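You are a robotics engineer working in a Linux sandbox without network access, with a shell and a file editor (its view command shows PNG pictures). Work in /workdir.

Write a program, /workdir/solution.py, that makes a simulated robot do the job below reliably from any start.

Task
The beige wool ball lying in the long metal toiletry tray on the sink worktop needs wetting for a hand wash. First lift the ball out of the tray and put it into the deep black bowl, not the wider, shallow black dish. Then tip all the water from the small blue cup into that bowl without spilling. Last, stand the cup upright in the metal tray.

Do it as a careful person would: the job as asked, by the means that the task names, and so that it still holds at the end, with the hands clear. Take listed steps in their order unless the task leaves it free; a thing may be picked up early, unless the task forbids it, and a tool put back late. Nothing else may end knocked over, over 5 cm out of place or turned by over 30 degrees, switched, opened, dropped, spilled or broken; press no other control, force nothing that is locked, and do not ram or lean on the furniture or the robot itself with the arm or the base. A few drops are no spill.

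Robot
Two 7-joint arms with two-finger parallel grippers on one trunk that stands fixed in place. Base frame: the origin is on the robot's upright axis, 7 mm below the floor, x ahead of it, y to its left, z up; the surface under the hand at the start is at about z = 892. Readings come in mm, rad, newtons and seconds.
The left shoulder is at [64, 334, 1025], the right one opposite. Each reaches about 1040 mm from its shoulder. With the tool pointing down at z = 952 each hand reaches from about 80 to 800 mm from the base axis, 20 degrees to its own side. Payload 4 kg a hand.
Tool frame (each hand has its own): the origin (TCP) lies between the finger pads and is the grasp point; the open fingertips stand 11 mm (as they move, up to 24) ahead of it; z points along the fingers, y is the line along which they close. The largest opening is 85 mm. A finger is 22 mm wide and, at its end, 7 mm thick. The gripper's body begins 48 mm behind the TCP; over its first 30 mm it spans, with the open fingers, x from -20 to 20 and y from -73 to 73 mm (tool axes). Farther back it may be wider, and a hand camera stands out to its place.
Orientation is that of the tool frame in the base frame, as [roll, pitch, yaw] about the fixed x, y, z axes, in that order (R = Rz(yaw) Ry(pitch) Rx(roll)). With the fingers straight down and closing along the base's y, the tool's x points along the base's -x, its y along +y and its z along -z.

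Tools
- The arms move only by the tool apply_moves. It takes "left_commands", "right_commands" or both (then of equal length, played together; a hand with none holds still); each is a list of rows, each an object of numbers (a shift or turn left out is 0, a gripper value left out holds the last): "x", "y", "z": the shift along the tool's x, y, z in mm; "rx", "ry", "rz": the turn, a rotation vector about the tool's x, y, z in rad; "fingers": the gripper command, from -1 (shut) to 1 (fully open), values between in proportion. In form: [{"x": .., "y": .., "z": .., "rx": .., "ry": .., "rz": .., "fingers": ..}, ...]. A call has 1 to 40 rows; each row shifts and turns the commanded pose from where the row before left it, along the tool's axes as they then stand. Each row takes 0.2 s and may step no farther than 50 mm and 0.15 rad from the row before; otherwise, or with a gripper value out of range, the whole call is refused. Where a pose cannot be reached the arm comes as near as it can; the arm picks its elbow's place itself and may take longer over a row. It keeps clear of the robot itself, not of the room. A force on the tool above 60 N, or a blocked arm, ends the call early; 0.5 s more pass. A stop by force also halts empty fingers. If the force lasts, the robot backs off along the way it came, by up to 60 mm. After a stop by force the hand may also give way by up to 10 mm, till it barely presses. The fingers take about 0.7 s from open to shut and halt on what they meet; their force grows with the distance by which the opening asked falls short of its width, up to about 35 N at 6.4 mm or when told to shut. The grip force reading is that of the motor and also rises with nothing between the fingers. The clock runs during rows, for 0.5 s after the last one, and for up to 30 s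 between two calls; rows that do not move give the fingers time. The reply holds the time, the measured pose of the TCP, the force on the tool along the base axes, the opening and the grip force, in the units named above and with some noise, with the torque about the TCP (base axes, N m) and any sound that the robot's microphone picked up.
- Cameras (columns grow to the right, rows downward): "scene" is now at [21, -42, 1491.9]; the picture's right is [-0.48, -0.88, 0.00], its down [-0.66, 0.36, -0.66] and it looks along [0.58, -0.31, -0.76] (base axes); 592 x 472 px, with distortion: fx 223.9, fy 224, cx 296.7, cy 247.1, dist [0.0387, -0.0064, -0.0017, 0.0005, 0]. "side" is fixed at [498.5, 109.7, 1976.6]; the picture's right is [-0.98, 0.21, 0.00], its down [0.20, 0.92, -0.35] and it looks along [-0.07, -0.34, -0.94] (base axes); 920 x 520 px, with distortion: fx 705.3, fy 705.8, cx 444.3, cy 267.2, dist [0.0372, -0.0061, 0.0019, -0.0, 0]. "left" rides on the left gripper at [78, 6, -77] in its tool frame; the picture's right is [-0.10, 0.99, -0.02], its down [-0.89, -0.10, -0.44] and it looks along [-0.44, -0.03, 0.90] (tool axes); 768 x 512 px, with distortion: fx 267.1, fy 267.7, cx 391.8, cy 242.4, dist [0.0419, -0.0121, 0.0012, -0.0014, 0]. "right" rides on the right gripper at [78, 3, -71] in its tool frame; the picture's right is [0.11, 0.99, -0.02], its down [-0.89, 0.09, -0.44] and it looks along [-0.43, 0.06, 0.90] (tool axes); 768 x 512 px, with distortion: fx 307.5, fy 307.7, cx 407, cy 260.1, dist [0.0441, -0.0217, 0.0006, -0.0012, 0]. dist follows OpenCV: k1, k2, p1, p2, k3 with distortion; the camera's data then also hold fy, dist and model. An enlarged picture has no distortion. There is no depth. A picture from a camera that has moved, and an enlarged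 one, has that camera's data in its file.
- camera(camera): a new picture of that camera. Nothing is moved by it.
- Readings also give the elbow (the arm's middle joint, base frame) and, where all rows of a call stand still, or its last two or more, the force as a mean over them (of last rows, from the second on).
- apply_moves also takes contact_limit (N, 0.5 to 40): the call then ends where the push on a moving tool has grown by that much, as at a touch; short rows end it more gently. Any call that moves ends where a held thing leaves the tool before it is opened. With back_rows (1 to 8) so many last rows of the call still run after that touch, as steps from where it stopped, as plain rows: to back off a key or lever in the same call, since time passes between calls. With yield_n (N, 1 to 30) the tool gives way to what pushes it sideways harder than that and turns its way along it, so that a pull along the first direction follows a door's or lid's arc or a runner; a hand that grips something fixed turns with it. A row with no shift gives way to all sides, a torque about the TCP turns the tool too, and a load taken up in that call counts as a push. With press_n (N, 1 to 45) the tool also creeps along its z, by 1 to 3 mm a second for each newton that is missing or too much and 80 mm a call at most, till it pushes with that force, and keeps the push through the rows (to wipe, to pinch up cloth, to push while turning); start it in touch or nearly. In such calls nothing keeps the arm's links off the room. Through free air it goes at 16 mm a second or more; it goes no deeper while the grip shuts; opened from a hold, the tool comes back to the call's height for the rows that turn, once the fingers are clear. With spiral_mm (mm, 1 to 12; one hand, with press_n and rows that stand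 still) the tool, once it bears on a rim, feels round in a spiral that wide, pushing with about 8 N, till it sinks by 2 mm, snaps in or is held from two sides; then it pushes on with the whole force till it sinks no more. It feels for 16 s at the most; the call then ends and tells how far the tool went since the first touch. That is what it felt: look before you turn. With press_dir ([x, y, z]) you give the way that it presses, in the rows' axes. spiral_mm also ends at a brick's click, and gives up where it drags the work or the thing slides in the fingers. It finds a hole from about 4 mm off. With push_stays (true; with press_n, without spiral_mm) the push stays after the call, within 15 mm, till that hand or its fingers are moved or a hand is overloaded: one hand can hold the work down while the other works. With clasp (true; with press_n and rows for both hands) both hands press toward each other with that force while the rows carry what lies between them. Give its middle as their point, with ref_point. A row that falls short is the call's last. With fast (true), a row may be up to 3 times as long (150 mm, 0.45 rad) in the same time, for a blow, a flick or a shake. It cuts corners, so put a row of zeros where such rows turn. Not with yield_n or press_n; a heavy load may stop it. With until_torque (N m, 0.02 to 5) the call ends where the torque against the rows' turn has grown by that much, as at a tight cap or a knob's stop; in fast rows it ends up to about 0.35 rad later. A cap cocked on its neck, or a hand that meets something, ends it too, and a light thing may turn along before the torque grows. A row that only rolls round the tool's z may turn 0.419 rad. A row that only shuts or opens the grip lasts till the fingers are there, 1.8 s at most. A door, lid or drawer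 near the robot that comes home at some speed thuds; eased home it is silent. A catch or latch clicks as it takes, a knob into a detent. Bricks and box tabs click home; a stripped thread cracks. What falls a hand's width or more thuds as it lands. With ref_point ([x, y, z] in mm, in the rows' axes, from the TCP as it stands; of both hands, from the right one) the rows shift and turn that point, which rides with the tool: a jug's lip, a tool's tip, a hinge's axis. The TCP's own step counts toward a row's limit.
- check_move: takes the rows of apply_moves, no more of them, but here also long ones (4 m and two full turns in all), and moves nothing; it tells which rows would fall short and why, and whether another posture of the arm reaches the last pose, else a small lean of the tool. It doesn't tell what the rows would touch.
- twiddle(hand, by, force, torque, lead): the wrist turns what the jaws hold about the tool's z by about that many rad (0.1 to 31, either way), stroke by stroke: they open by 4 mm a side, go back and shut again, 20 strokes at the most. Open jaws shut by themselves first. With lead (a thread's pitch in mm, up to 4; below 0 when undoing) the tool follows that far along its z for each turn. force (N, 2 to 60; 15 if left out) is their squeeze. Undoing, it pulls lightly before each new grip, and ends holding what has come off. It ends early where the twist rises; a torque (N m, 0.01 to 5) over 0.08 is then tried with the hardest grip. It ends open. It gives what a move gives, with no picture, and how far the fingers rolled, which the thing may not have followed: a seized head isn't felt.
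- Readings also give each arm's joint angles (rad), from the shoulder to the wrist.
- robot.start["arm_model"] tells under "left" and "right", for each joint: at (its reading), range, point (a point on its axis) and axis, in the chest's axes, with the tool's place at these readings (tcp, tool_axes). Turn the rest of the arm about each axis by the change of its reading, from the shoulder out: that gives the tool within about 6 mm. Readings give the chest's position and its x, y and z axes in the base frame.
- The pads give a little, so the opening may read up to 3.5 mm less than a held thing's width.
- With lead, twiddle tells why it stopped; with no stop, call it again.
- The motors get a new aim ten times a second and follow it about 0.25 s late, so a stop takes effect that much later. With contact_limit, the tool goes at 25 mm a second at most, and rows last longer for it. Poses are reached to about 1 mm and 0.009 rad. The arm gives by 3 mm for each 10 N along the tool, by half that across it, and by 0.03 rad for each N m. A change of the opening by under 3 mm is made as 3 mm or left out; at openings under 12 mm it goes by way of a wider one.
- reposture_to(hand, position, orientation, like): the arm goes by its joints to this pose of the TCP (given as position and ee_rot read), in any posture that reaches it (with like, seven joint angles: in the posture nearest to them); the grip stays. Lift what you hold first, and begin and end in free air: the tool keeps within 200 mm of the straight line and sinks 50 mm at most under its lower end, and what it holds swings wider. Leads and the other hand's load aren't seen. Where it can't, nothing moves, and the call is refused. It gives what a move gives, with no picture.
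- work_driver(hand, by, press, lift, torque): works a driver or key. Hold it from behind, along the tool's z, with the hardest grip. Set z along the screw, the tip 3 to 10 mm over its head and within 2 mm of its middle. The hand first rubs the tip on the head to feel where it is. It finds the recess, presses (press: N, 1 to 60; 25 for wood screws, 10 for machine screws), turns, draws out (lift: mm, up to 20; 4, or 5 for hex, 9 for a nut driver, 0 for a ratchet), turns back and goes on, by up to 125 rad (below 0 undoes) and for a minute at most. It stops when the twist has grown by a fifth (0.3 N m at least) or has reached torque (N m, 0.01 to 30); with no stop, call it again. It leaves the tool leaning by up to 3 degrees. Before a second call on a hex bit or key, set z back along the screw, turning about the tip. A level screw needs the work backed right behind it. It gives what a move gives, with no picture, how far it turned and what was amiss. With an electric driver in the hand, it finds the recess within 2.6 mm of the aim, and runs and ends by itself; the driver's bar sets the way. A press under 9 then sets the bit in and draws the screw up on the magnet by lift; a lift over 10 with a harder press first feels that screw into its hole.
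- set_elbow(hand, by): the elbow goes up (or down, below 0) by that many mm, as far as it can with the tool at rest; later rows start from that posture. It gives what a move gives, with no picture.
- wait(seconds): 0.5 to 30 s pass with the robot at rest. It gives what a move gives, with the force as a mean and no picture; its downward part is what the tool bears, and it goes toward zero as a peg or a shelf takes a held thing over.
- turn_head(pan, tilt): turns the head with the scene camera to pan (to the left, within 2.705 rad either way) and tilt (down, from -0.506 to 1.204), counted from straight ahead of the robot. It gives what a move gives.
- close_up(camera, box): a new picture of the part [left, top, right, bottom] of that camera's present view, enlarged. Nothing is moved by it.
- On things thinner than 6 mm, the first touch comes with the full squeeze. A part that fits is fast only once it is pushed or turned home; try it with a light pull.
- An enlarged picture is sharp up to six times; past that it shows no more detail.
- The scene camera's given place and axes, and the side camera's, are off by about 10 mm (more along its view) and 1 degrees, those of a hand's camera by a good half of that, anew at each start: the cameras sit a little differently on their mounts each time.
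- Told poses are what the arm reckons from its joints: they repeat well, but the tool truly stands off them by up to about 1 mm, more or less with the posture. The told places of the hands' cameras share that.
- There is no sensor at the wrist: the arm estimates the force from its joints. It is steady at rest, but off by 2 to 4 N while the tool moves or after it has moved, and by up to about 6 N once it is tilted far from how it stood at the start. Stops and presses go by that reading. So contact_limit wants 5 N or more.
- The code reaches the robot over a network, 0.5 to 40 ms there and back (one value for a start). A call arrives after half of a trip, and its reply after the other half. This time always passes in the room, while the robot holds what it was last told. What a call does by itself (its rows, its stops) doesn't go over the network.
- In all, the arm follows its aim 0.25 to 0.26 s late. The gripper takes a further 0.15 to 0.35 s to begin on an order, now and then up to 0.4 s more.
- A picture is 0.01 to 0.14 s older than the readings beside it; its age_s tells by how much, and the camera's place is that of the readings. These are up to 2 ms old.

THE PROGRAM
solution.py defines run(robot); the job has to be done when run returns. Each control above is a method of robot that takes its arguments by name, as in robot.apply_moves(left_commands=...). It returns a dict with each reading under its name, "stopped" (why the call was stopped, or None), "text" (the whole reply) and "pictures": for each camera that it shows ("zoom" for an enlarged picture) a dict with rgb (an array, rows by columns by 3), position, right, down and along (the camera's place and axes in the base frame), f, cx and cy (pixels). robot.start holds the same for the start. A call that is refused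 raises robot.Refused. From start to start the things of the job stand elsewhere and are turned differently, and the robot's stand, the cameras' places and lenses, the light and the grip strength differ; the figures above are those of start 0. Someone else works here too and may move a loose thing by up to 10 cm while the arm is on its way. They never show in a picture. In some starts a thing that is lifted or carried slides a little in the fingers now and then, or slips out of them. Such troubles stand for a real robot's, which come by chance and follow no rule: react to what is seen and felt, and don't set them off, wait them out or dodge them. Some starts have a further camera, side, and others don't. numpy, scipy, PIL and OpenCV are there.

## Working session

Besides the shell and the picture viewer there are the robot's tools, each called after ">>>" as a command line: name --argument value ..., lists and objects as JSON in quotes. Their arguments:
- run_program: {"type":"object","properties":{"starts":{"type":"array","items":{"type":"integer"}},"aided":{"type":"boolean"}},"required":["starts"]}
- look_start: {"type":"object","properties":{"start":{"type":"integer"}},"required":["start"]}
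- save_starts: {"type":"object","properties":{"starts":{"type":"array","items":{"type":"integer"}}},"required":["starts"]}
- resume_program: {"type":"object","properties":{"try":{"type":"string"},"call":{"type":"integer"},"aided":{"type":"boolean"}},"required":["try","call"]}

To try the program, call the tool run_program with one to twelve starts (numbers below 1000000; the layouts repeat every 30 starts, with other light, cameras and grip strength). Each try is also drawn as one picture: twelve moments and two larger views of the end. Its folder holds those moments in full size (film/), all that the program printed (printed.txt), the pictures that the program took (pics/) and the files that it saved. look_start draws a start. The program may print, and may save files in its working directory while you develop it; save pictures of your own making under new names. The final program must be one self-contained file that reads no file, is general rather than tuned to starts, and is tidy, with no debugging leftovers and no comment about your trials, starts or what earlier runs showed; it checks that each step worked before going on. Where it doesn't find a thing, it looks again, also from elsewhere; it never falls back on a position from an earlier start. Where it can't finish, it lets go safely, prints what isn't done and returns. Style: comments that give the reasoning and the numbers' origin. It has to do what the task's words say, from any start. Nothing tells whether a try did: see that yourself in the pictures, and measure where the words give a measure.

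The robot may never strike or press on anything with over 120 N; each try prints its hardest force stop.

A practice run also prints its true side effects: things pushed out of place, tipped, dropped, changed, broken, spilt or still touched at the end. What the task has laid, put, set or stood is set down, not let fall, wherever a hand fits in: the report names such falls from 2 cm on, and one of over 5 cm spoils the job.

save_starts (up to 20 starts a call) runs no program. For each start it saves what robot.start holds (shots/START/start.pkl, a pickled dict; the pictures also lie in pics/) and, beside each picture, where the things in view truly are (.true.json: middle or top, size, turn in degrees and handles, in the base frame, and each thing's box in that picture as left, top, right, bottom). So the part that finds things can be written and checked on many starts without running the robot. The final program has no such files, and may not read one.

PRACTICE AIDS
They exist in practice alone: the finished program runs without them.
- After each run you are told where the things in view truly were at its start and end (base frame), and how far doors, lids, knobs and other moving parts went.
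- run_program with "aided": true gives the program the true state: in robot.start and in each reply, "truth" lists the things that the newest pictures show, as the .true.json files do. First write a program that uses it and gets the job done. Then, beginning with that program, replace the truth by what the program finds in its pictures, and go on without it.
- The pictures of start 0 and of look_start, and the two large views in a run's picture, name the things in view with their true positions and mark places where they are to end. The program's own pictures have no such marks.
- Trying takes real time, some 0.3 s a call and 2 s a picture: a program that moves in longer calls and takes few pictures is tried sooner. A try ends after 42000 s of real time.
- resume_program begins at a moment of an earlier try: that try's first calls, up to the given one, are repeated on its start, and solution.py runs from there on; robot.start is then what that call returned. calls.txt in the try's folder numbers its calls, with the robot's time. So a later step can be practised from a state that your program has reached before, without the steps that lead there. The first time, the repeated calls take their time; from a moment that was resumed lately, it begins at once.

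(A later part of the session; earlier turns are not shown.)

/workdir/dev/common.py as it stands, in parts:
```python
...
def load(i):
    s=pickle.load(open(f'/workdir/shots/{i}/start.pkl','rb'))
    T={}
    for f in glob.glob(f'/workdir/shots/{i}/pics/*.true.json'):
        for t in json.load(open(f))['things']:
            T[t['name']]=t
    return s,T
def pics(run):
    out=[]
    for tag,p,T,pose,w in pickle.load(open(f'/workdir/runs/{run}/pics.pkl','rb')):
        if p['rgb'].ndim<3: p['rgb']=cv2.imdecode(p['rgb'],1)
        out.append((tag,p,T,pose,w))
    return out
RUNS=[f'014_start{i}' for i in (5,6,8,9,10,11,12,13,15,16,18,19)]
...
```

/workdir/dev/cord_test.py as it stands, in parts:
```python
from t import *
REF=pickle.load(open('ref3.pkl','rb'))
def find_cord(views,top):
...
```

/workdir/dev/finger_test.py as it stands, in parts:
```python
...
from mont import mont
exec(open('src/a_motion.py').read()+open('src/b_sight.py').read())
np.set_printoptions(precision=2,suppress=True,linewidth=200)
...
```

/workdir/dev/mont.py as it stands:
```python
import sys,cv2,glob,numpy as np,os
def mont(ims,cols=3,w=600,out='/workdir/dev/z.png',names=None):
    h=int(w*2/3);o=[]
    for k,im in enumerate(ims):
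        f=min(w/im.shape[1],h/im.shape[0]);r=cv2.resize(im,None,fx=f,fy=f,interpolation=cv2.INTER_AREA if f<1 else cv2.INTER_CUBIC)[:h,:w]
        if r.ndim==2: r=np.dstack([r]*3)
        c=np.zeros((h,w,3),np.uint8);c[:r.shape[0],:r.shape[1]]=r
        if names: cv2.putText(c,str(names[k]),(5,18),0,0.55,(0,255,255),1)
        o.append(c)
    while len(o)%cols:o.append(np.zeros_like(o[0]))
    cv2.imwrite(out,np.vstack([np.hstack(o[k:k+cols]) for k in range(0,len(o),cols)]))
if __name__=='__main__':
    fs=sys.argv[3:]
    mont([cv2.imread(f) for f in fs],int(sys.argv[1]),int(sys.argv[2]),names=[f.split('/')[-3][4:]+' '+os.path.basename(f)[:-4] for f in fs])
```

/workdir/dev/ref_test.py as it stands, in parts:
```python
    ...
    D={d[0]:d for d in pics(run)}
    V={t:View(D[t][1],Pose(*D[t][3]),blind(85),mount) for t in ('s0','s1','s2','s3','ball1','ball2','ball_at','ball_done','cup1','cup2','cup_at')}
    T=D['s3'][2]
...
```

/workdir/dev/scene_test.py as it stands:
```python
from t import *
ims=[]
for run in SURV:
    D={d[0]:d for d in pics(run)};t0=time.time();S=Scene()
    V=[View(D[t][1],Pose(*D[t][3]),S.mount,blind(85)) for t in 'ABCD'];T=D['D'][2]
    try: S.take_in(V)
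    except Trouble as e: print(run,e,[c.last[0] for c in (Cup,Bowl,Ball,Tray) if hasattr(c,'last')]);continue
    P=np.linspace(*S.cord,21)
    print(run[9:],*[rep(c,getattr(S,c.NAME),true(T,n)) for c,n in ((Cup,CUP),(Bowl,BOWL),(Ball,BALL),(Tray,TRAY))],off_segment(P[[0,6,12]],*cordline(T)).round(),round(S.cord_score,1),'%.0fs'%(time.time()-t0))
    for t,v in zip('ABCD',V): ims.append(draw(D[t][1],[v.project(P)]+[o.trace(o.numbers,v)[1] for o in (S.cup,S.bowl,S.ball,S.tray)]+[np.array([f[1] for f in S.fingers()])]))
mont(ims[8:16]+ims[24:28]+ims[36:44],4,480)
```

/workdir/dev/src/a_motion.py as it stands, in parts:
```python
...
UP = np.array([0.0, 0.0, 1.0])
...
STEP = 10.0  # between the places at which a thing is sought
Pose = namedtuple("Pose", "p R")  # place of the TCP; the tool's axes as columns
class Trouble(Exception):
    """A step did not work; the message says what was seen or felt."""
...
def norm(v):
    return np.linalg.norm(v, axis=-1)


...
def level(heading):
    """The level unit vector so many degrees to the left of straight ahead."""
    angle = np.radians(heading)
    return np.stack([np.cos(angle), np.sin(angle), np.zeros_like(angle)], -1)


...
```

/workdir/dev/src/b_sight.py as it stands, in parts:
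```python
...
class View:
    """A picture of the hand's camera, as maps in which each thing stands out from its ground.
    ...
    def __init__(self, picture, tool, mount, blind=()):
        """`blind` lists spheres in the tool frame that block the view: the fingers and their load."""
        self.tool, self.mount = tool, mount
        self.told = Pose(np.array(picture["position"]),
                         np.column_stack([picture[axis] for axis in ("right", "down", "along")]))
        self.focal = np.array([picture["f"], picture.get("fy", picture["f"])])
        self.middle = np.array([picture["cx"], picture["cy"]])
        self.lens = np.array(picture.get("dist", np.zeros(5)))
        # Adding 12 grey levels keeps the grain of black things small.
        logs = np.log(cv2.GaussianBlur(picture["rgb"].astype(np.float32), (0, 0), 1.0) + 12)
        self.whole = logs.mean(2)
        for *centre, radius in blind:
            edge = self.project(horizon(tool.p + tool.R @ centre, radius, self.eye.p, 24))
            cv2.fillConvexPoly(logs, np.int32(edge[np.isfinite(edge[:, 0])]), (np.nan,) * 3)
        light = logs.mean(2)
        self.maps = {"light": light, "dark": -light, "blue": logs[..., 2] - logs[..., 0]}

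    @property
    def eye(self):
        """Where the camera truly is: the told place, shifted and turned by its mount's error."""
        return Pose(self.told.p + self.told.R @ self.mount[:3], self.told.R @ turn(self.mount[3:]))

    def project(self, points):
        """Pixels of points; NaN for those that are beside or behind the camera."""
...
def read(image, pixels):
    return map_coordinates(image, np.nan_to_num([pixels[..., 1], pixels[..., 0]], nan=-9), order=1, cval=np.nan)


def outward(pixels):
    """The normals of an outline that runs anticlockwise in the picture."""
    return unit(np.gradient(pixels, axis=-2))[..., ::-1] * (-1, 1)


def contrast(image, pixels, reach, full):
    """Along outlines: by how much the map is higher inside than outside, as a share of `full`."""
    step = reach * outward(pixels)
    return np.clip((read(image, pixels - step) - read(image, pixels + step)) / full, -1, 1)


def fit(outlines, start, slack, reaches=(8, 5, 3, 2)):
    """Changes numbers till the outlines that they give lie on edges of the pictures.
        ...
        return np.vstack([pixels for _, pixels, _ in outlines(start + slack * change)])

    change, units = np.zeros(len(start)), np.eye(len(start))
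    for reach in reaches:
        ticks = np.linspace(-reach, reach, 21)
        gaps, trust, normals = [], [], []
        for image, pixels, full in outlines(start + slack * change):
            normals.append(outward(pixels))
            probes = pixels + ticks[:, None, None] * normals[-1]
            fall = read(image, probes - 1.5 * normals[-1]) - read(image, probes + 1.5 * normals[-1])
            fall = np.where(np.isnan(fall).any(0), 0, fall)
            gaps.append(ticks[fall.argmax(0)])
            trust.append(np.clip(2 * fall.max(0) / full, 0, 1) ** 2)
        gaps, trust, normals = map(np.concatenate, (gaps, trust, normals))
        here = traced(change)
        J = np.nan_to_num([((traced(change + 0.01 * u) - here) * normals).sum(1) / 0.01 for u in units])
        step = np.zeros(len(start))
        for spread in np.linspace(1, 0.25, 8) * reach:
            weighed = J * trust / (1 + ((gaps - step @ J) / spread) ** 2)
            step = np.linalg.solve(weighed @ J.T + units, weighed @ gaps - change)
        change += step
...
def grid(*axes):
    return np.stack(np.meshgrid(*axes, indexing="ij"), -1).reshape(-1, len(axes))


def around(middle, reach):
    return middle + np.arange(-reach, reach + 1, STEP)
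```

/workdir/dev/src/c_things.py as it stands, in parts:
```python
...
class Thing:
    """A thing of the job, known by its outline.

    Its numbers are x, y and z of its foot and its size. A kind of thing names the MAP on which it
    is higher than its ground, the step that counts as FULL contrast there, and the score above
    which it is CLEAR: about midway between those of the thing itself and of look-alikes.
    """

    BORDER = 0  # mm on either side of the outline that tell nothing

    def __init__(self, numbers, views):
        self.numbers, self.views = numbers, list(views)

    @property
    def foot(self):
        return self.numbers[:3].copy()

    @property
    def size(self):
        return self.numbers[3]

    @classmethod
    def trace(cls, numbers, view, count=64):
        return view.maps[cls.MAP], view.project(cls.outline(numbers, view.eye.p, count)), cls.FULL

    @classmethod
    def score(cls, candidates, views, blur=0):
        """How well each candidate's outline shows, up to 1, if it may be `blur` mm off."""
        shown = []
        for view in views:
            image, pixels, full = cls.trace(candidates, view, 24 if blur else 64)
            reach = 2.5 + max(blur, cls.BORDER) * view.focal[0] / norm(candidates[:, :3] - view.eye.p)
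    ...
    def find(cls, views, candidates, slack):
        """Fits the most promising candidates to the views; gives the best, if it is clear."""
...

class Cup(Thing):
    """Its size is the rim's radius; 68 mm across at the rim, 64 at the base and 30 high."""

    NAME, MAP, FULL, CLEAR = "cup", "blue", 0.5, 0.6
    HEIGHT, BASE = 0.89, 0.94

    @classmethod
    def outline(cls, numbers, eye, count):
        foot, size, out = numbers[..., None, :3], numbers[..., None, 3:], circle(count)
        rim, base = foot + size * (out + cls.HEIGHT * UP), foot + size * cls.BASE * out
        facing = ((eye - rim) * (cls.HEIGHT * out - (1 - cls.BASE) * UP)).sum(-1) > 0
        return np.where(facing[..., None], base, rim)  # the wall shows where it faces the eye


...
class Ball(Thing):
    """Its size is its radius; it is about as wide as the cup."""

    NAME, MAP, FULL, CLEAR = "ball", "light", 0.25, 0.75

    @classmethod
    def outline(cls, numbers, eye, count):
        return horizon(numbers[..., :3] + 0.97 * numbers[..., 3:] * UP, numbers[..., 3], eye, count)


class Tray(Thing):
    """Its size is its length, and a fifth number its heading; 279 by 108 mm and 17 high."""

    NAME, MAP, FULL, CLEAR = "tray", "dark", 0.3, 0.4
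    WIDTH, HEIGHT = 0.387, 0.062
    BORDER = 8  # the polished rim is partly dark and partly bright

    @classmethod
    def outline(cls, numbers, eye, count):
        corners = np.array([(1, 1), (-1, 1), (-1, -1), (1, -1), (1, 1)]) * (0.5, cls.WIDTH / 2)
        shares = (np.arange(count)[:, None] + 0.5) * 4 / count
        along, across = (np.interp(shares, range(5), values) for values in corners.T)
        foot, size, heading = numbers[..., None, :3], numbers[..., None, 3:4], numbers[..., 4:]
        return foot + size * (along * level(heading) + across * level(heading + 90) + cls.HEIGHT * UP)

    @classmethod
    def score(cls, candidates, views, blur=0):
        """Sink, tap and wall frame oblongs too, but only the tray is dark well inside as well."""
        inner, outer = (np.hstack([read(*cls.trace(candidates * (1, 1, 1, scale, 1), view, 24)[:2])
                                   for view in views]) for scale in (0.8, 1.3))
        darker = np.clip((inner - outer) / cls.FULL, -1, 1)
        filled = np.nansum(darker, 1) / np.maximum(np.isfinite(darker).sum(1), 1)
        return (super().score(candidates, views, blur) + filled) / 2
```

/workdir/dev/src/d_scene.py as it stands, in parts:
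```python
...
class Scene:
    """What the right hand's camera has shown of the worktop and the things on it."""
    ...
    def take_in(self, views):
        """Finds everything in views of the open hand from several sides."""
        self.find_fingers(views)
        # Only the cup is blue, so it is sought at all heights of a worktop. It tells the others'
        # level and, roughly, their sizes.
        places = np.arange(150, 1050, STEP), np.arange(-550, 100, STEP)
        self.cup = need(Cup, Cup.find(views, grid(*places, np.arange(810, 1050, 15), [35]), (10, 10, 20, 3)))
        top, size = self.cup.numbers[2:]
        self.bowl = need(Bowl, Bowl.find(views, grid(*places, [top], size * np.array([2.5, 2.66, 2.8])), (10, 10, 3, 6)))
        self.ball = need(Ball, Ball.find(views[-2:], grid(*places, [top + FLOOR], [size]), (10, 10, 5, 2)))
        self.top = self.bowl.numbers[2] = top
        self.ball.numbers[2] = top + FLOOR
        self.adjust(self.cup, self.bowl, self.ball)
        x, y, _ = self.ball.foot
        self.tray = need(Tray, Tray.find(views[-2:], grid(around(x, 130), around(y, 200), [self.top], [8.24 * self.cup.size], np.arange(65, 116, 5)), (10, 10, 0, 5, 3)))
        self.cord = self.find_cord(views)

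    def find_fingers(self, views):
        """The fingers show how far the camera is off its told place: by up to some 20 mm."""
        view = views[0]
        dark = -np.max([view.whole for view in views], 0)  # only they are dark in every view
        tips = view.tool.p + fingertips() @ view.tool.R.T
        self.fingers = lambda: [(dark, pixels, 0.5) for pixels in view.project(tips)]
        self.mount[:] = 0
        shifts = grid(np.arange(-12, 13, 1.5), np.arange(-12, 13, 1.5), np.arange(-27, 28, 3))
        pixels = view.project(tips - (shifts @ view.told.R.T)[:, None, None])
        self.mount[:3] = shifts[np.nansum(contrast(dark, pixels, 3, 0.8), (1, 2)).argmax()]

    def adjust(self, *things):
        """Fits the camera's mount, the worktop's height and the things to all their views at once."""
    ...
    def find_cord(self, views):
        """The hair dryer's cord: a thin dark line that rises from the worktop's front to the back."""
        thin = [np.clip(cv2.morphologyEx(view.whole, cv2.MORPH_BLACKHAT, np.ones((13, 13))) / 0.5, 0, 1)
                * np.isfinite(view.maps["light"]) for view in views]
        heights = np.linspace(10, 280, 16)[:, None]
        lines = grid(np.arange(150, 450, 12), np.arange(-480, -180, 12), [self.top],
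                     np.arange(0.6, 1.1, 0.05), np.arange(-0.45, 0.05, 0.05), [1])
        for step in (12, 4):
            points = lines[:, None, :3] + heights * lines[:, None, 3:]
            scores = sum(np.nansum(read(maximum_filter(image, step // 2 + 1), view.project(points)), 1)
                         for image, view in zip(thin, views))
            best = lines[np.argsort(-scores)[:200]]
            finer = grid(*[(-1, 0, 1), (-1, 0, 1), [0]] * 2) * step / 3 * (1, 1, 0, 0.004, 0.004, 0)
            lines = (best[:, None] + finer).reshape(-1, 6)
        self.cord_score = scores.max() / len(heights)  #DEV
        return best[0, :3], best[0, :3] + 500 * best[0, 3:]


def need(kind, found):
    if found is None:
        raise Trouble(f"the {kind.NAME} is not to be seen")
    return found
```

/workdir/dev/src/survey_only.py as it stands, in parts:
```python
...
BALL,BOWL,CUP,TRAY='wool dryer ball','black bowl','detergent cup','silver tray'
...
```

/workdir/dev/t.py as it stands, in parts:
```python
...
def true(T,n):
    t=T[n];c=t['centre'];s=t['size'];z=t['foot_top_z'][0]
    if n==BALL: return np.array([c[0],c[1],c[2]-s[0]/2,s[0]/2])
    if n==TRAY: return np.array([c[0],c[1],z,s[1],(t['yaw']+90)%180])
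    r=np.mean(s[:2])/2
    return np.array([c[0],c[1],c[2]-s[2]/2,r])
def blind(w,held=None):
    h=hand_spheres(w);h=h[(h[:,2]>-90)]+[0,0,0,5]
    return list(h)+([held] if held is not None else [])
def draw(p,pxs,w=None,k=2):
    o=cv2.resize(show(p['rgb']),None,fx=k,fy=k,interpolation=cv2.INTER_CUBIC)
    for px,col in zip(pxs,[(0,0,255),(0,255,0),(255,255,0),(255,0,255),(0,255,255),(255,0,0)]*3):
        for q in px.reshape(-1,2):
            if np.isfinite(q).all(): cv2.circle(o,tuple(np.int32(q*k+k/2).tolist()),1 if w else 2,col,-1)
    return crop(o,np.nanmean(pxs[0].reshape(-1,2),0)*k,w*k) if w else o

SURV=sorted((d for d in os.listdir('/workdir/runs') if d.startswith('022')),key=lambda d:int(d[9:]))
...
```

```bash
cd /workdir/dev && python3 - <<'E'
s=open('src/c_things.py').read()
s=s[:s.rindex('\n    @classmethod\n    def score')]
open('src/c_things.py','w').write(s)
from t import *
REF=pickle.load(open('ref3.pkl','rb'))
for run in SURV:
    D={d[0]:d for d in pics(run)};S=Scene()
    V=[View(D[t][1],Pose(*D[t][3]),S.mount,blind(85)) for t in 'ABCD'];T=D['D'][2]
    S.find_fingers(V);S.top=true(T,CUP)[2];S.adjust(*[c(true(T,n),V) for c,n in ((Cup,CUP),(Bowl,BOWL),(Ball,BALL))]);REF[run]=S.mount.copy()
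    tr=true(T,TRAY);v=V[3];o=[]
    for d in (0,245):
        G=grid(np.linspace(-.42,.42,15),np.linspace(-.12,.12,5))
        P=tr[:3]+d*level(tr[4])+tr[3]*(G[:,:1]*level(tr[4])+G[:,1:]*level(tr[4]+90))+10*UP
        L=read(v.maps['light'],v.project(P));x=tr*(1,1,1,1.3,1);x[:3]+=d*level(tr[4]);O=-read(*Tray.trace(x,v)[:2])
        o.append(np.r_[np.nanpercentile(L,[25,50]),np.nanpercentile(O,[50,75])]-np.nanmedian(v.maps['light']))
    print(run,*o)
pickle.dump(REF,open('ref3.pkl','wb'))
E
cat > ball_test.py <<'E'
from t import *
REF=pickle.load(open('ref3.pkl','rb'))
C=[]
for run in SURV+RUNS[:12:2]:
    D={d[0]:d for d in pics(run)}
    for t in ('w1','w2','wD','wC')+(('D',) if len(C)<14 else ())+('ball1','ball_done'):
        if t in D: C.append((D[t][1],t,View(D[t][1],Pose(*D[t][3]),REF[run],blind(D[t][4])),true(D[t][2],BALL)))
Ball.CLEAR=0;Ball.MAP='x'
old=Ball.score
def score(c,views,blur=0):
    if blur: return old(c,views,blur)
    sh=[]
    for v in views:
        im,px,full=Ball.trace(c,v);n=outward(px)
        a,b,c_,d=(read(im,px+k*n) for k in (-6,-2,2,6))
        sh.append(np.clip(((b-c_)-np.abs(a-b))/FULL2,0,1))
    sh=np.hstack(sh)
    return np.nansum(sh,1)/np.maximum(np.isfinite(sh).sum(1),sh.shape[1]*.8)
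Ball.score=score
for k,full,FULL2 in ((0,.2,.06),(1,.2,.06),(.5,.2,.03),(.5,.2,.12),(.5,.2,.06)):
    Ball.FULL=full;R={};ims=[]
    for p,t,v,tr in C:
        v.maps['x']=v.maps['light']-k*v.maps['blue']
        G=grid(np.arange(150,1050,10),np.arange(-550,100,10),[tr[2]],[tr[3]]);far=norm(G[:,:2]-tr[:2])>30
        o=Ball.find([v],G,(10,10,0,1));ok=norm(o.foot-tr[:3])<15
        Ball.find([v],G[~far],(10,10,0,1));a=Ball.last[0].max()
        o=Ball.find([v],G[far],(10,10,0,1));b=Ball.last[0].max()
        R.setdefault(t,[]).append((a,b,ok));ims.append((b,draw(p,[Ball.trace(o.numbers,v)[1]],200)))
    print(k,FULL2,*[f"{t}: {np.min(r,0)[0]:.2f}/{np.max(r,0)[1]:.2f} ok{np.mean(r,0)[2]:.1f}" for t,r in R.items()],sep='  ')
ims.sort(key=lambda x:-x[0]);mont([i[1] for i in ims[:8]],4,400,names=[round(i[0],2) for i in ims])
E
python3 ball_test.py
```

```text
022_start30 [-0.74 -0.59 -0.25  0.01] [-0.45 -0.04 -0.08  0.18]
022_start31 [-0.8  -0.64 -0.29 -0.03] [-0.31 -0.   -0.06  0.1 ]
022_start32 [-0.73 -0.56 -0.2   0.01] [-0.47  0.03  0.01  0.18]
022_start34 [-0.76 -0.62 -0.22  0.01] [-0.63 -0.05  0.01  0.14]
022_start35 [-0.76 -0.67 -0.22  0.02] [-0.57 -0.07  0.02  0.19]
022_start36 [-0.87 -0.67 -0.34 -0.01] [-0.44  0.1  -0.17  0.35]
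022_start37 [-0.75 -0.58 -0.17  0.07] [-0.36  0.06  0.01  0.24]
022_start39 [-0.89 -0.76 -0.34 -0.14] [-0.63 -0.1  -0.11  0.05]
022_start40 [-0.68 -0.56 -0.23  0.06] [-0.29  0.19  0.    0.13]
022_start41 [-0.8  -0.65 -0.24  0.02] [-0.59 -0.06 -0.02  0.16]
022_start63 [-0.89 -0.73 -0.35 -0.09] [-0.62 -0.04 -0.08  0.06]
022_start158 [-0.68 -0.51 -0.13  0.11] [-0.39  0.17  0.16  0.41]
0  0.06  D: 1.00/0.66 ok1.0  w1: 0.54/0.45 ok0.3  w2: 0.52/0.38 ok0.3  wD: 0.67/0.68 ok0.3  wC: 0.73/0.50 ok1.0  ball1: 0.91/0.47 ok1.0  ball_done: 0.86/0.56 ok1.0
1  0.06  D: 0.95/0.85 ok1.0  w1: 0.66/0.47 ok0.3  w2: 0.67/0.46 ok0.7  wD: 0.74/0.74 ok1.0  wC: 0.82/0.54 ok1.0  ball1: 0.88/0.58 ok1.0  ball_done: 0.89/0.48 ok1.0
0.5  0.03  D: 1.00/0.80 ok1.0  w1: 0.68/0.64 ok0.3  w2: 0.63/0.59 ok0.3  wD: 0.76/0.74 ok0.7  wC: 0.79/0.60 ok1.0  ball1: 0.91/0.62 ok1.0  ball_done: 0.89/0.51 ok1.0
0.5  0.12  D: 0.99/0.71 ok1.0  w1: 0.59/0.61 ok0.3  w2: 0.54/0.42 ok0.3  wD: 0.66/0.58 ok1.0  wC: 0.74/0.40 ok1.0  ball1: 0.88/0.55 ok1.0  ball_done: 0.86/0.46 ok1.0
0.5  0.06  D: 1.00/0.75 ok1.0  w1: 0.66/0.64 ok0.3  w2: 0.61/0.54 ok0.3  wD: 0.71/0.67 ok1.0  wC: 0.77/0.51 ok1.0  ball1: 0.90/0.59 ok1.0  ball_done: 0.88/0.49 ok1.0
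```

View /workdir/dev/z.png

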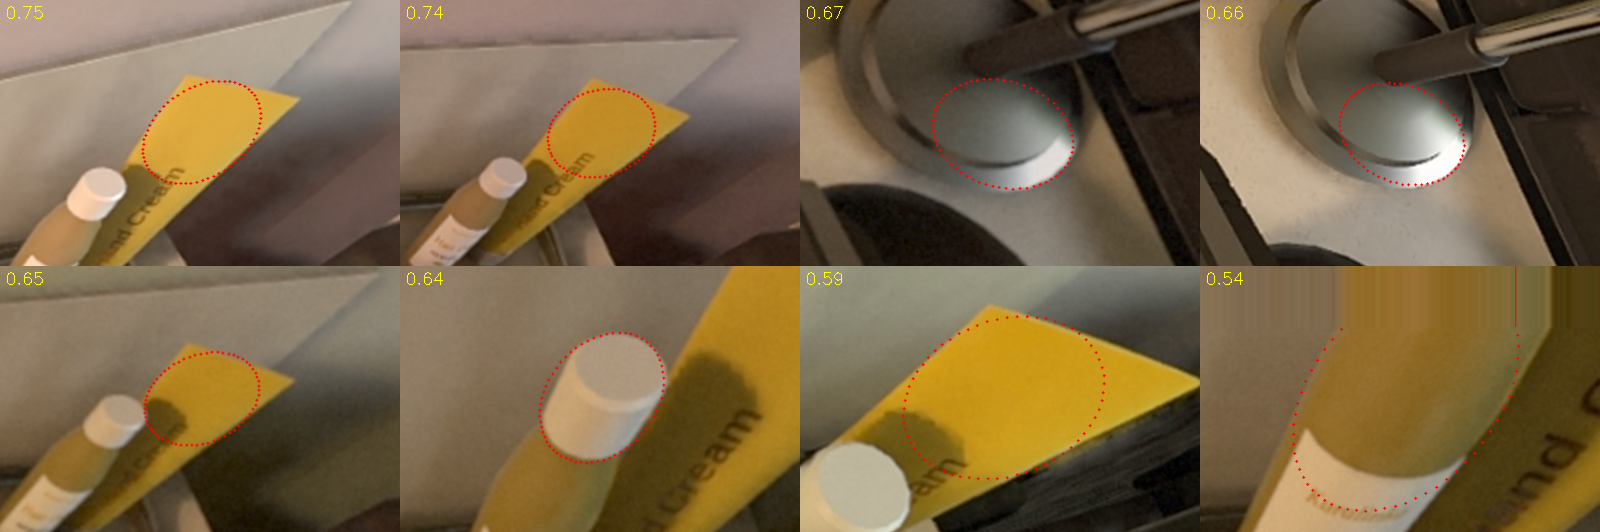

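```bash
cd /workdir/dev && python3 - <<'E'
s=open('src/b_sight.py').read()
s=s.replace('''        light = logs.mean(2)
        self.maps = {"light": light, "dark": -light, "blue": logs[..., 2] - logs[..., 0]}
''','''        light, warm = logs.mean(2), logs[..., 0] - logs[..., 2]
        # Most of what is bright is the cream of worktop and sink. The ball is up to 0.25 warmer
        # than that, the yellow toiletries far more.
        warm -= np.median(warm[light > np.nanmedian(light)])
        self.maps = {"dark": -light, "blue": -warm, "beige": light + np.minimum(warm, 0.9 - 2 * warm)}
''')
a=s.index('def contrast');b=s.index('def fit')
s=s[:a]+'''def fall(image, pixels, reach, shift=0):
    """By how much the map falls outward across outlines (moved out by `shift`) within a reach."""
    normals = outward(pixels)
    return read(image, pixels + (shift - reach) * normals) - read(image, pixels + (shift + reach) * normals)


'''+s[b:]
s=s.replace('''            probes = pixels + ticks[:, None, None] * normals[-1]
            fall = read(image, probes - 1.5 * normals[-1]) - read(image, probes + 1.5 * normals[-1])
            fall = np.where(np.isnan(fall).any(0), 0, fall)
            gaps.append(ticks[fall.argmax(0)])
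            trust.append(np.clip(2 * fall.max(0) / full, 0, 1) ** 2)''','''            falls = fall(image, pixels, 1.5, ticks[:, None, None])
            gaps.append(ticks[falls.argmax(0)])
            trust.append(np.clip(2 * np.nan_to_num(falls.max(0)) / full, 0, 1) ** 2)''')
open('src/b_sight.py','w').write(s)
s=open('src/c_things.py').read()
a=s.index('    @classmethod\n    def score');b=s.index('class Cup')
s=s[:a]+'''    @classmethod
    def edges(cls, candidates, view, blur):
        """The contrast at each point of the candidates' outlines, if they may be `blur` mm off."""
        image, pixels, _ = cls.trace(candidates, view, 24 if blur else 64)
        reach = 2 + blur * view.focal[0] / norm(candidates[:, :3] - view.eye.p)
        return fall(image, pixels, reach[:, None, None])

    @classmethod
    def score(cls, candidates, views, blur=0):
        """The share of each candidate's outline that shows; a few hidden parts don't count."""
        shown = np.clip(np.hstack([cls.edges(candidates, view, blur) for view in views]) / cls.FULL, 0, 1)
        least = 0.7 * shown.shape[1] / np.sqrt(len(views))
        return np.nansum(shown, 1) / np.maximum(np.isfinite(shown).sum(1), least)

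    @classmethod
    def find(cls, views, candidates, slack):
        """Fits the most promising candidates to the views; gives the best and its score."""
        scores = np.concatenate([cls.score(candidates[first:first + 5000], views, STEP / 2)
                                 for first in range(0, len(candidates), 5000)])
        fits = []
        while len(fits) < 5 and scores.max() >= 0:
            start = candidates[scores.argmax()]
            scores[norm(candidates[:, :2] - start[:2]) < 1.5 * STEP] = -1
            fits.append(fit(lambda numbers: [cls.trace(numbers, view) for view in views], start, slack))
        scores = cls.score(np.array(fits), views)
        cls.last = scores, np.array(fits)  #DEV
        return cls(fits[scores.argmax()], views), scores.max()


'''+s[b:]
s=s.replace('''    BORDER = 0  # mm on either side of the outline that tell nothing

''','').replace('''    BORDER = 8  # the polished rim is partly dark and partly bright
''','').replace('"ball", "light", 0.25, 0.75','"ball", "beige", 0.2, 0.5')
s=s.replace('''numbers[..., 3], eye, count)
''','''numbers[..., 3], eye, count)

    @classmethod
    def edges(cls, candidates, view, blur):
        """On the bare worktop its edge is faint, but it is sharp, and the wool inside is even."""
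        if blur:
            return super().edges(candidates, view, blur)
        image, pixels, _ = cls.trace(candidates, view)
        return 3 * (fall(image, pixels, 2) - np.abs(fall(image, pixels, 2, -4)))
''')
s+='''
    @classmethod
    def edges(cls, candidates, view, blur):
        """Sink, tap and wall frame oblongs too, but only the tray is dark all over its floor.

        Its polished rim is both dark and bright, so the contrast is always taken well apart.
        """
        image, pixels, _ = cls.trace(candidates, view, 24)
        middle = pixels.mean(1, keepdims=True)
        floor, ground = (np.nan_to_num(read(image, middle + scale * (pixels - middle)), nan=np.nanmedian(image))
                         for scale in (0.7, 1.3))
        darker = np.median(floor, 1) - np.percentile(ground, 25, axis=1)
        return np.minimum(super().edges(candidates, view, 7), darker[:, None] - 0.2)
'''
open('src/c_things.py','w').write(s)
s=open('src/d_scene.py').read()
s=s.replace('contrast(dark, pixels, 3, 0.8)','np.minimum(fall(dark, pixels, 3), 0.8)').replace('view.maps["light"]','view.maps["dark"]')
for c in ('Cup','Bowl','Ball','Tray'): s=s.replace(f'need({c}, {c}.find',f'need(*{c}.find')
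s=s.replace('Ball.find(views[-2:]','Ball.find(views').replace('Tray.find(views[-2:]','Tray.find(views[-1:]')
s=s[:s.index('def need')]+'''def need(thing, score):
    if score < thing.CLEAR:
        raise Trouble(f"the {thing.NAME} is not to be seen")
    return thing
'''
open('src/d_scene.py','w').write(s)
E
python3 scene_test.py | cut -c1-190
cat > track_test.py <<'E'
from t import *
REF=pickle.load(open('ref3.pkl','rb'));R={};ims=[]
for run in RUNS:
    D={d[0]:d for d in pics(run)};T0=D['s3'][2]
    for c,n,tags in ((Ball,BALL,'ball1 ball2 ball_at ball_done cup1 pour1'),(Bowl,BOWL,'drop1 drop2 ball_done cup1 pour1 pour2'),(Cup,CUP,'cup1 cup2 cup_at end'),(Tray,TRAY,'ball1 ball_lift end')):
        if len(sys.argv)>1 and c.NAME not in sys.argv: continue
        for t in tags.split():
            if t not in D: continue
            _,p,T,pose,w=D[t]
            v=View(p,Pose(*pose),REF[run],blind(w,None if w>84 or t=='ball_done' else (0,0,3,42)));tr=true(T,n);tr[3]=true(T0,n)[3]
            if n==BALL: tr[2]=T[n]['centre'][2]-.97*tr[3]
            G=grid(around(tr[0]+34,130),around(tr[1]-25,130),*tr[2:,None]);sl=(10,10,0,.5,3)[:len(tr)]
            o,s=c.find([v],G,sl);far=norm(G[:,:2]-tr[:2])>(35 if c!=Tray else 60)
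            o1,a=c.find([v],tr[None],sl)
            o2,b=c.find([v],G[far],sl)
            e=o.foot-tr[:3]
            R.setdefault((c.NAME,t),[]).append((a,b,a-b,*(o1.foot-tr[:3])[:2],norm(e)>8))
            if a-b<.15: ims.append((f'{run[9:]} {t} {a:.2f} {b:.2f}',draw(p,[c.trace(x.numbers,v)[1] for x in (o2,o1)])))
for k,r in R.items():
    r=np.array(r);print(k,'true',np.sort(r[:,0])[:3],'false',np.sort(r[:,1])[-2:],'gap',r[:,2].min().round(2),'err',r[:,3:5].mean(0).round(1),np.abs(r[:,3:5]).max(0).round(1),'wrong',r[:,5].sum())
ims=ims[::max(1,len(ims)//12)][:12]
mont([i[1] for i in ims],4,480,names=[i[0] for i in ims])
E
python3 track_test.py
```

```text
30 Cup [-1.1 -0.3 -2.  -0.8] 0.86/0.00 Bowl [-0.  -1.2 -1.5  0.1] 0.94/0.00 Ball [ 0.7 -0.4 -1.  -0.2] 0.76/0.55 Tray [ 0.7 -3.7 -2.  -2.5 -2.4] 0.80/0.55 [21. 28. 63.] 1.8 3s
31 Cup [ 0.1  0.6  0.  -0.8] 0.93/0.38 Bowl [-2.   0.3  0.  -1.4] 0.66/0.30 Ball [-0.8  0.9  0.5 -0. ] 0.93/0.51 Tray [-0.2 -1.4  0.  -4.6 -1. ] 0.88/0.39 [18.  5. 22.] 2.1 3s
32 Cup [-0.  -0.7 -4.4  0.3] 0.86/0.27 Bowl [ 0.8  0.3 -4.4  1.4] 0.83/0.20 Ball [ 3.   0.1 -4.4  0.3] 0.83/0.47 Tray [ 7.8 -2.6 -4.4 -0.1  0.1] 0.70/0.60 [13. 19. 40.] 1.6 3s
34 Cup [ 0.4  1.1 -0.5 -0.3] 0.90/0.39 Bowl [-0.9 -0.2 -0.5 -0.5] 0.93/0.29 Ball [-0.9  1.4 -0.  -0.2] 0.97/0.50 Tray [ 2.7 -0.9 -0.5 -3.  -0.3] 0.95/0.67 [18.  4. 21.] 2.1 3s
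35 Cup [-0.4  0.2 -1.6 -0.9] 0.98/0.34 Bowl [-0.4 -1.1 -1.6 -0.2] 0.88/0.30 Ball [ 0.   0.3 -1.1  0. ] 0.95/0.56 Tray [ 3.6 -0.4 -1.6 -0.5  3.1] 0.82/0.71 [23. 13. 25.] 2.0 3s
36 Cup [-0.3  0.3 -1.4 -0.5] 0.93/0.38 Bowl [-0.3 -1.8 -1.9 -1.8] 0.74/0.20 Ball [ 3.   0.1 -1.9 -0.2] 0.89/0.32 Tray [ 6.9 -1.1 -1.9 -0.8 -2. ] 0.70/0.49 [17. 23. 40.] 1.5 3s
37 Cup [ 0.3  1.6 -0.1 -0.8] 0.88/0.34 Bowl [ 0.2  0.6 -0.1 -0.6] 0.87/0.30 Ball [ 0.3  1.7 -0.6  0.5] 1.00/0.56 Tray [ 1.4  1.6 -0.6 -2.5 -1.5] 0.81/0.67 [22. 11. 21.] 2.3 3s
39 Cup [-0.  -0.5 -2.9 -0.1] 0.89/0.32 Bowl [ 1.4 -0.6 -2.4  1.1] 0.75/0.19 Ball [ 3.7 -1.2 -2.9  0.3] 0.67/0.40 Tray [ 51.8 254.5  -2.9 -11.5  -3.9] 0.65/0.78 [23. 19. 53.] 1.1 3s
40 Cup [-2.3  1.  -1.9 -0. ] 0.90/0.32 Bowl [ 0.5 -0.8 -1.9  0.1] 0.80/0.31 Ball [ 1.5  0.4 -1.9  0.2] 0.99/0.56 Tray [-0.6 -1.4 -2.4 -1.1  0.7] 0.80/0.66 [25. 15. 53.] 2.0 3s
41 Cup [ 0.5  3.1 -0.7 -0.3] 0.88/0.35 Bowl [-0.2  1.3 -0.2 -1. ] 0.86/0.33 Ball [-0.2  2.8 -0.2 -0.1] 0.85/0.54 Tray [ 2.6  0.8 -0.7 -5.5  1. ] 0.82/0.65 [18. 12. 38.] 1.8 3s
63 Cup [-1.2 -1.4  0.6 -0.5] 0.90/0.34 Bowl [-2.1 -1.6  0.6 -2. ] 0.72/0.24 Ball [ 0.2 -0.8  0.6 -0.1] 0.74/0.40 Tray [ 5.7 -2.   0.6 -2.6  0.3] 0.71/0.68 [26. 14. 19.] 1.5 3s
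158 Cup [-0.3 -0.5 -2.9 -0.1] 0.92/0.33 Bowl [ 0.4 -0.1 -3.4  1.2] 0.73/0.28 Ball [ 4.1 -0.1 -3.4  0.2] 0.79/0.40 Tray [-1.2 -2.7 -3.4  1.1 -1.8] 0.77/0.69 [29.  9. 19.] 1.8 3s
('ball', 'ball1') true [0.89 0.9  0.91] false [0.51 0.55] gap 0.41 err [-0.1  0.1] [1.  2.1] wrong 0.0
('ball', 'ball2') true [0.9  0.9  0.92] false [0.4  0.47] gap 0.46 err [-0.1  0. ] [1.3 1.6] wrong 1.0
('ball', 'ball_at') true [0.33 0.35 0.4 ] false [0.43 0.45] gap -0.04 err [-0. -0.] [0.8 1.9] wrong 16.0
('ball', 'ball_done') true [0.9  0.92 1.  ] false [0.46 0.46] gap 0.49 err [-0.4  0.9] [1.7 2.7] wrong 0.0
('ball', 'cup1') true [0.51 0.56 0.56] false [0.82 0.83] gap -0.11 err [0.  0.4] [6.1 2. ] wrong 4.0
('ball', 'pour1') true [0.49 0.54 0.67] false [0.61 0.65] gap -0.16 err [-0.2  0.7] [0.9 2.5] wrong 2.0
('bowl', 'drop1') true [0.35 0.44 0.45] false [0.25 0.29] gap 0.24 err [-1.1  0.8] [4.4 2.2] wrong 0.0
('bowl', 'drop2') true [0.46 0.48 0.49] false [0.27 0.28] gap 0.2 err [-0.9  0.7] [3.4 1.6] wrong 2.0
('bowl', 'ball_done') true [0.48 0.52 0.53] false [0.22 0.23] gap 0.3 err [-0.6  0.8] [2.6 3.1] wrong 0.0
('bowl', 'cup1') true [0.3  0.35 0.39] false [0.32 0.33] gap 0.06 err [ 1.2 -0.5] [2.4 2.2] wrong 1.0
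('bowl', 'pour1') true [0.28 0.3  0.38] false [0.29 0.29] gap -0.01 err [-1.3  0.2] [2.9 4.1] wrong 5.0
('bowl', 'pour2') true [0.21 0.31 0.35] false [0.26 0.27] gap 0.02 err [0.3 0.3] [1.6 2.9] wrong 6.0
('cup', 'cup1') true [0.   0.   0.92] false [0.2  0.25] gap -0.15 err [-0.2  0.3] [1.  1.3] wrong 2.0
('cup', 'cup2') true [0.   0.   0.94] false [0.17 0.17] gap -0.12 err [-0.1  0. ] [1.2 1. ] wrong 2.0
('cup', 'cup_at') true [0.  0.  0.4] false [0.14 0.15] gap -0.05 err [-0.1 -0.2] [1.  1.4] wrong 2.0
('cup', 'end') true [0.79 0.8  0.8 ] false [0.29 0.3 ] gap 0.51 err [ 1.  -1.4] [3.3 2.3] wrong 0.0
('tray', 'ball1') true [0.53 0.55 0.64] false [0.66 0.66] gap -0.05 err [ 2.5 -2.2] [3.8 3.7] wrong 1.0
('tray', 'ball_lift') true [0. 0. 0.] false [0.68 0.74] gap -0.55 err [0.1 1.4] [8.  7.3] wrong 12.0
('tray', 'end') true [0.69 0.71 0.74] false [0.75 0.75] gap -0.04 err [ 2.9 -3. ] [3.8 4. ] wrong 2.0
```

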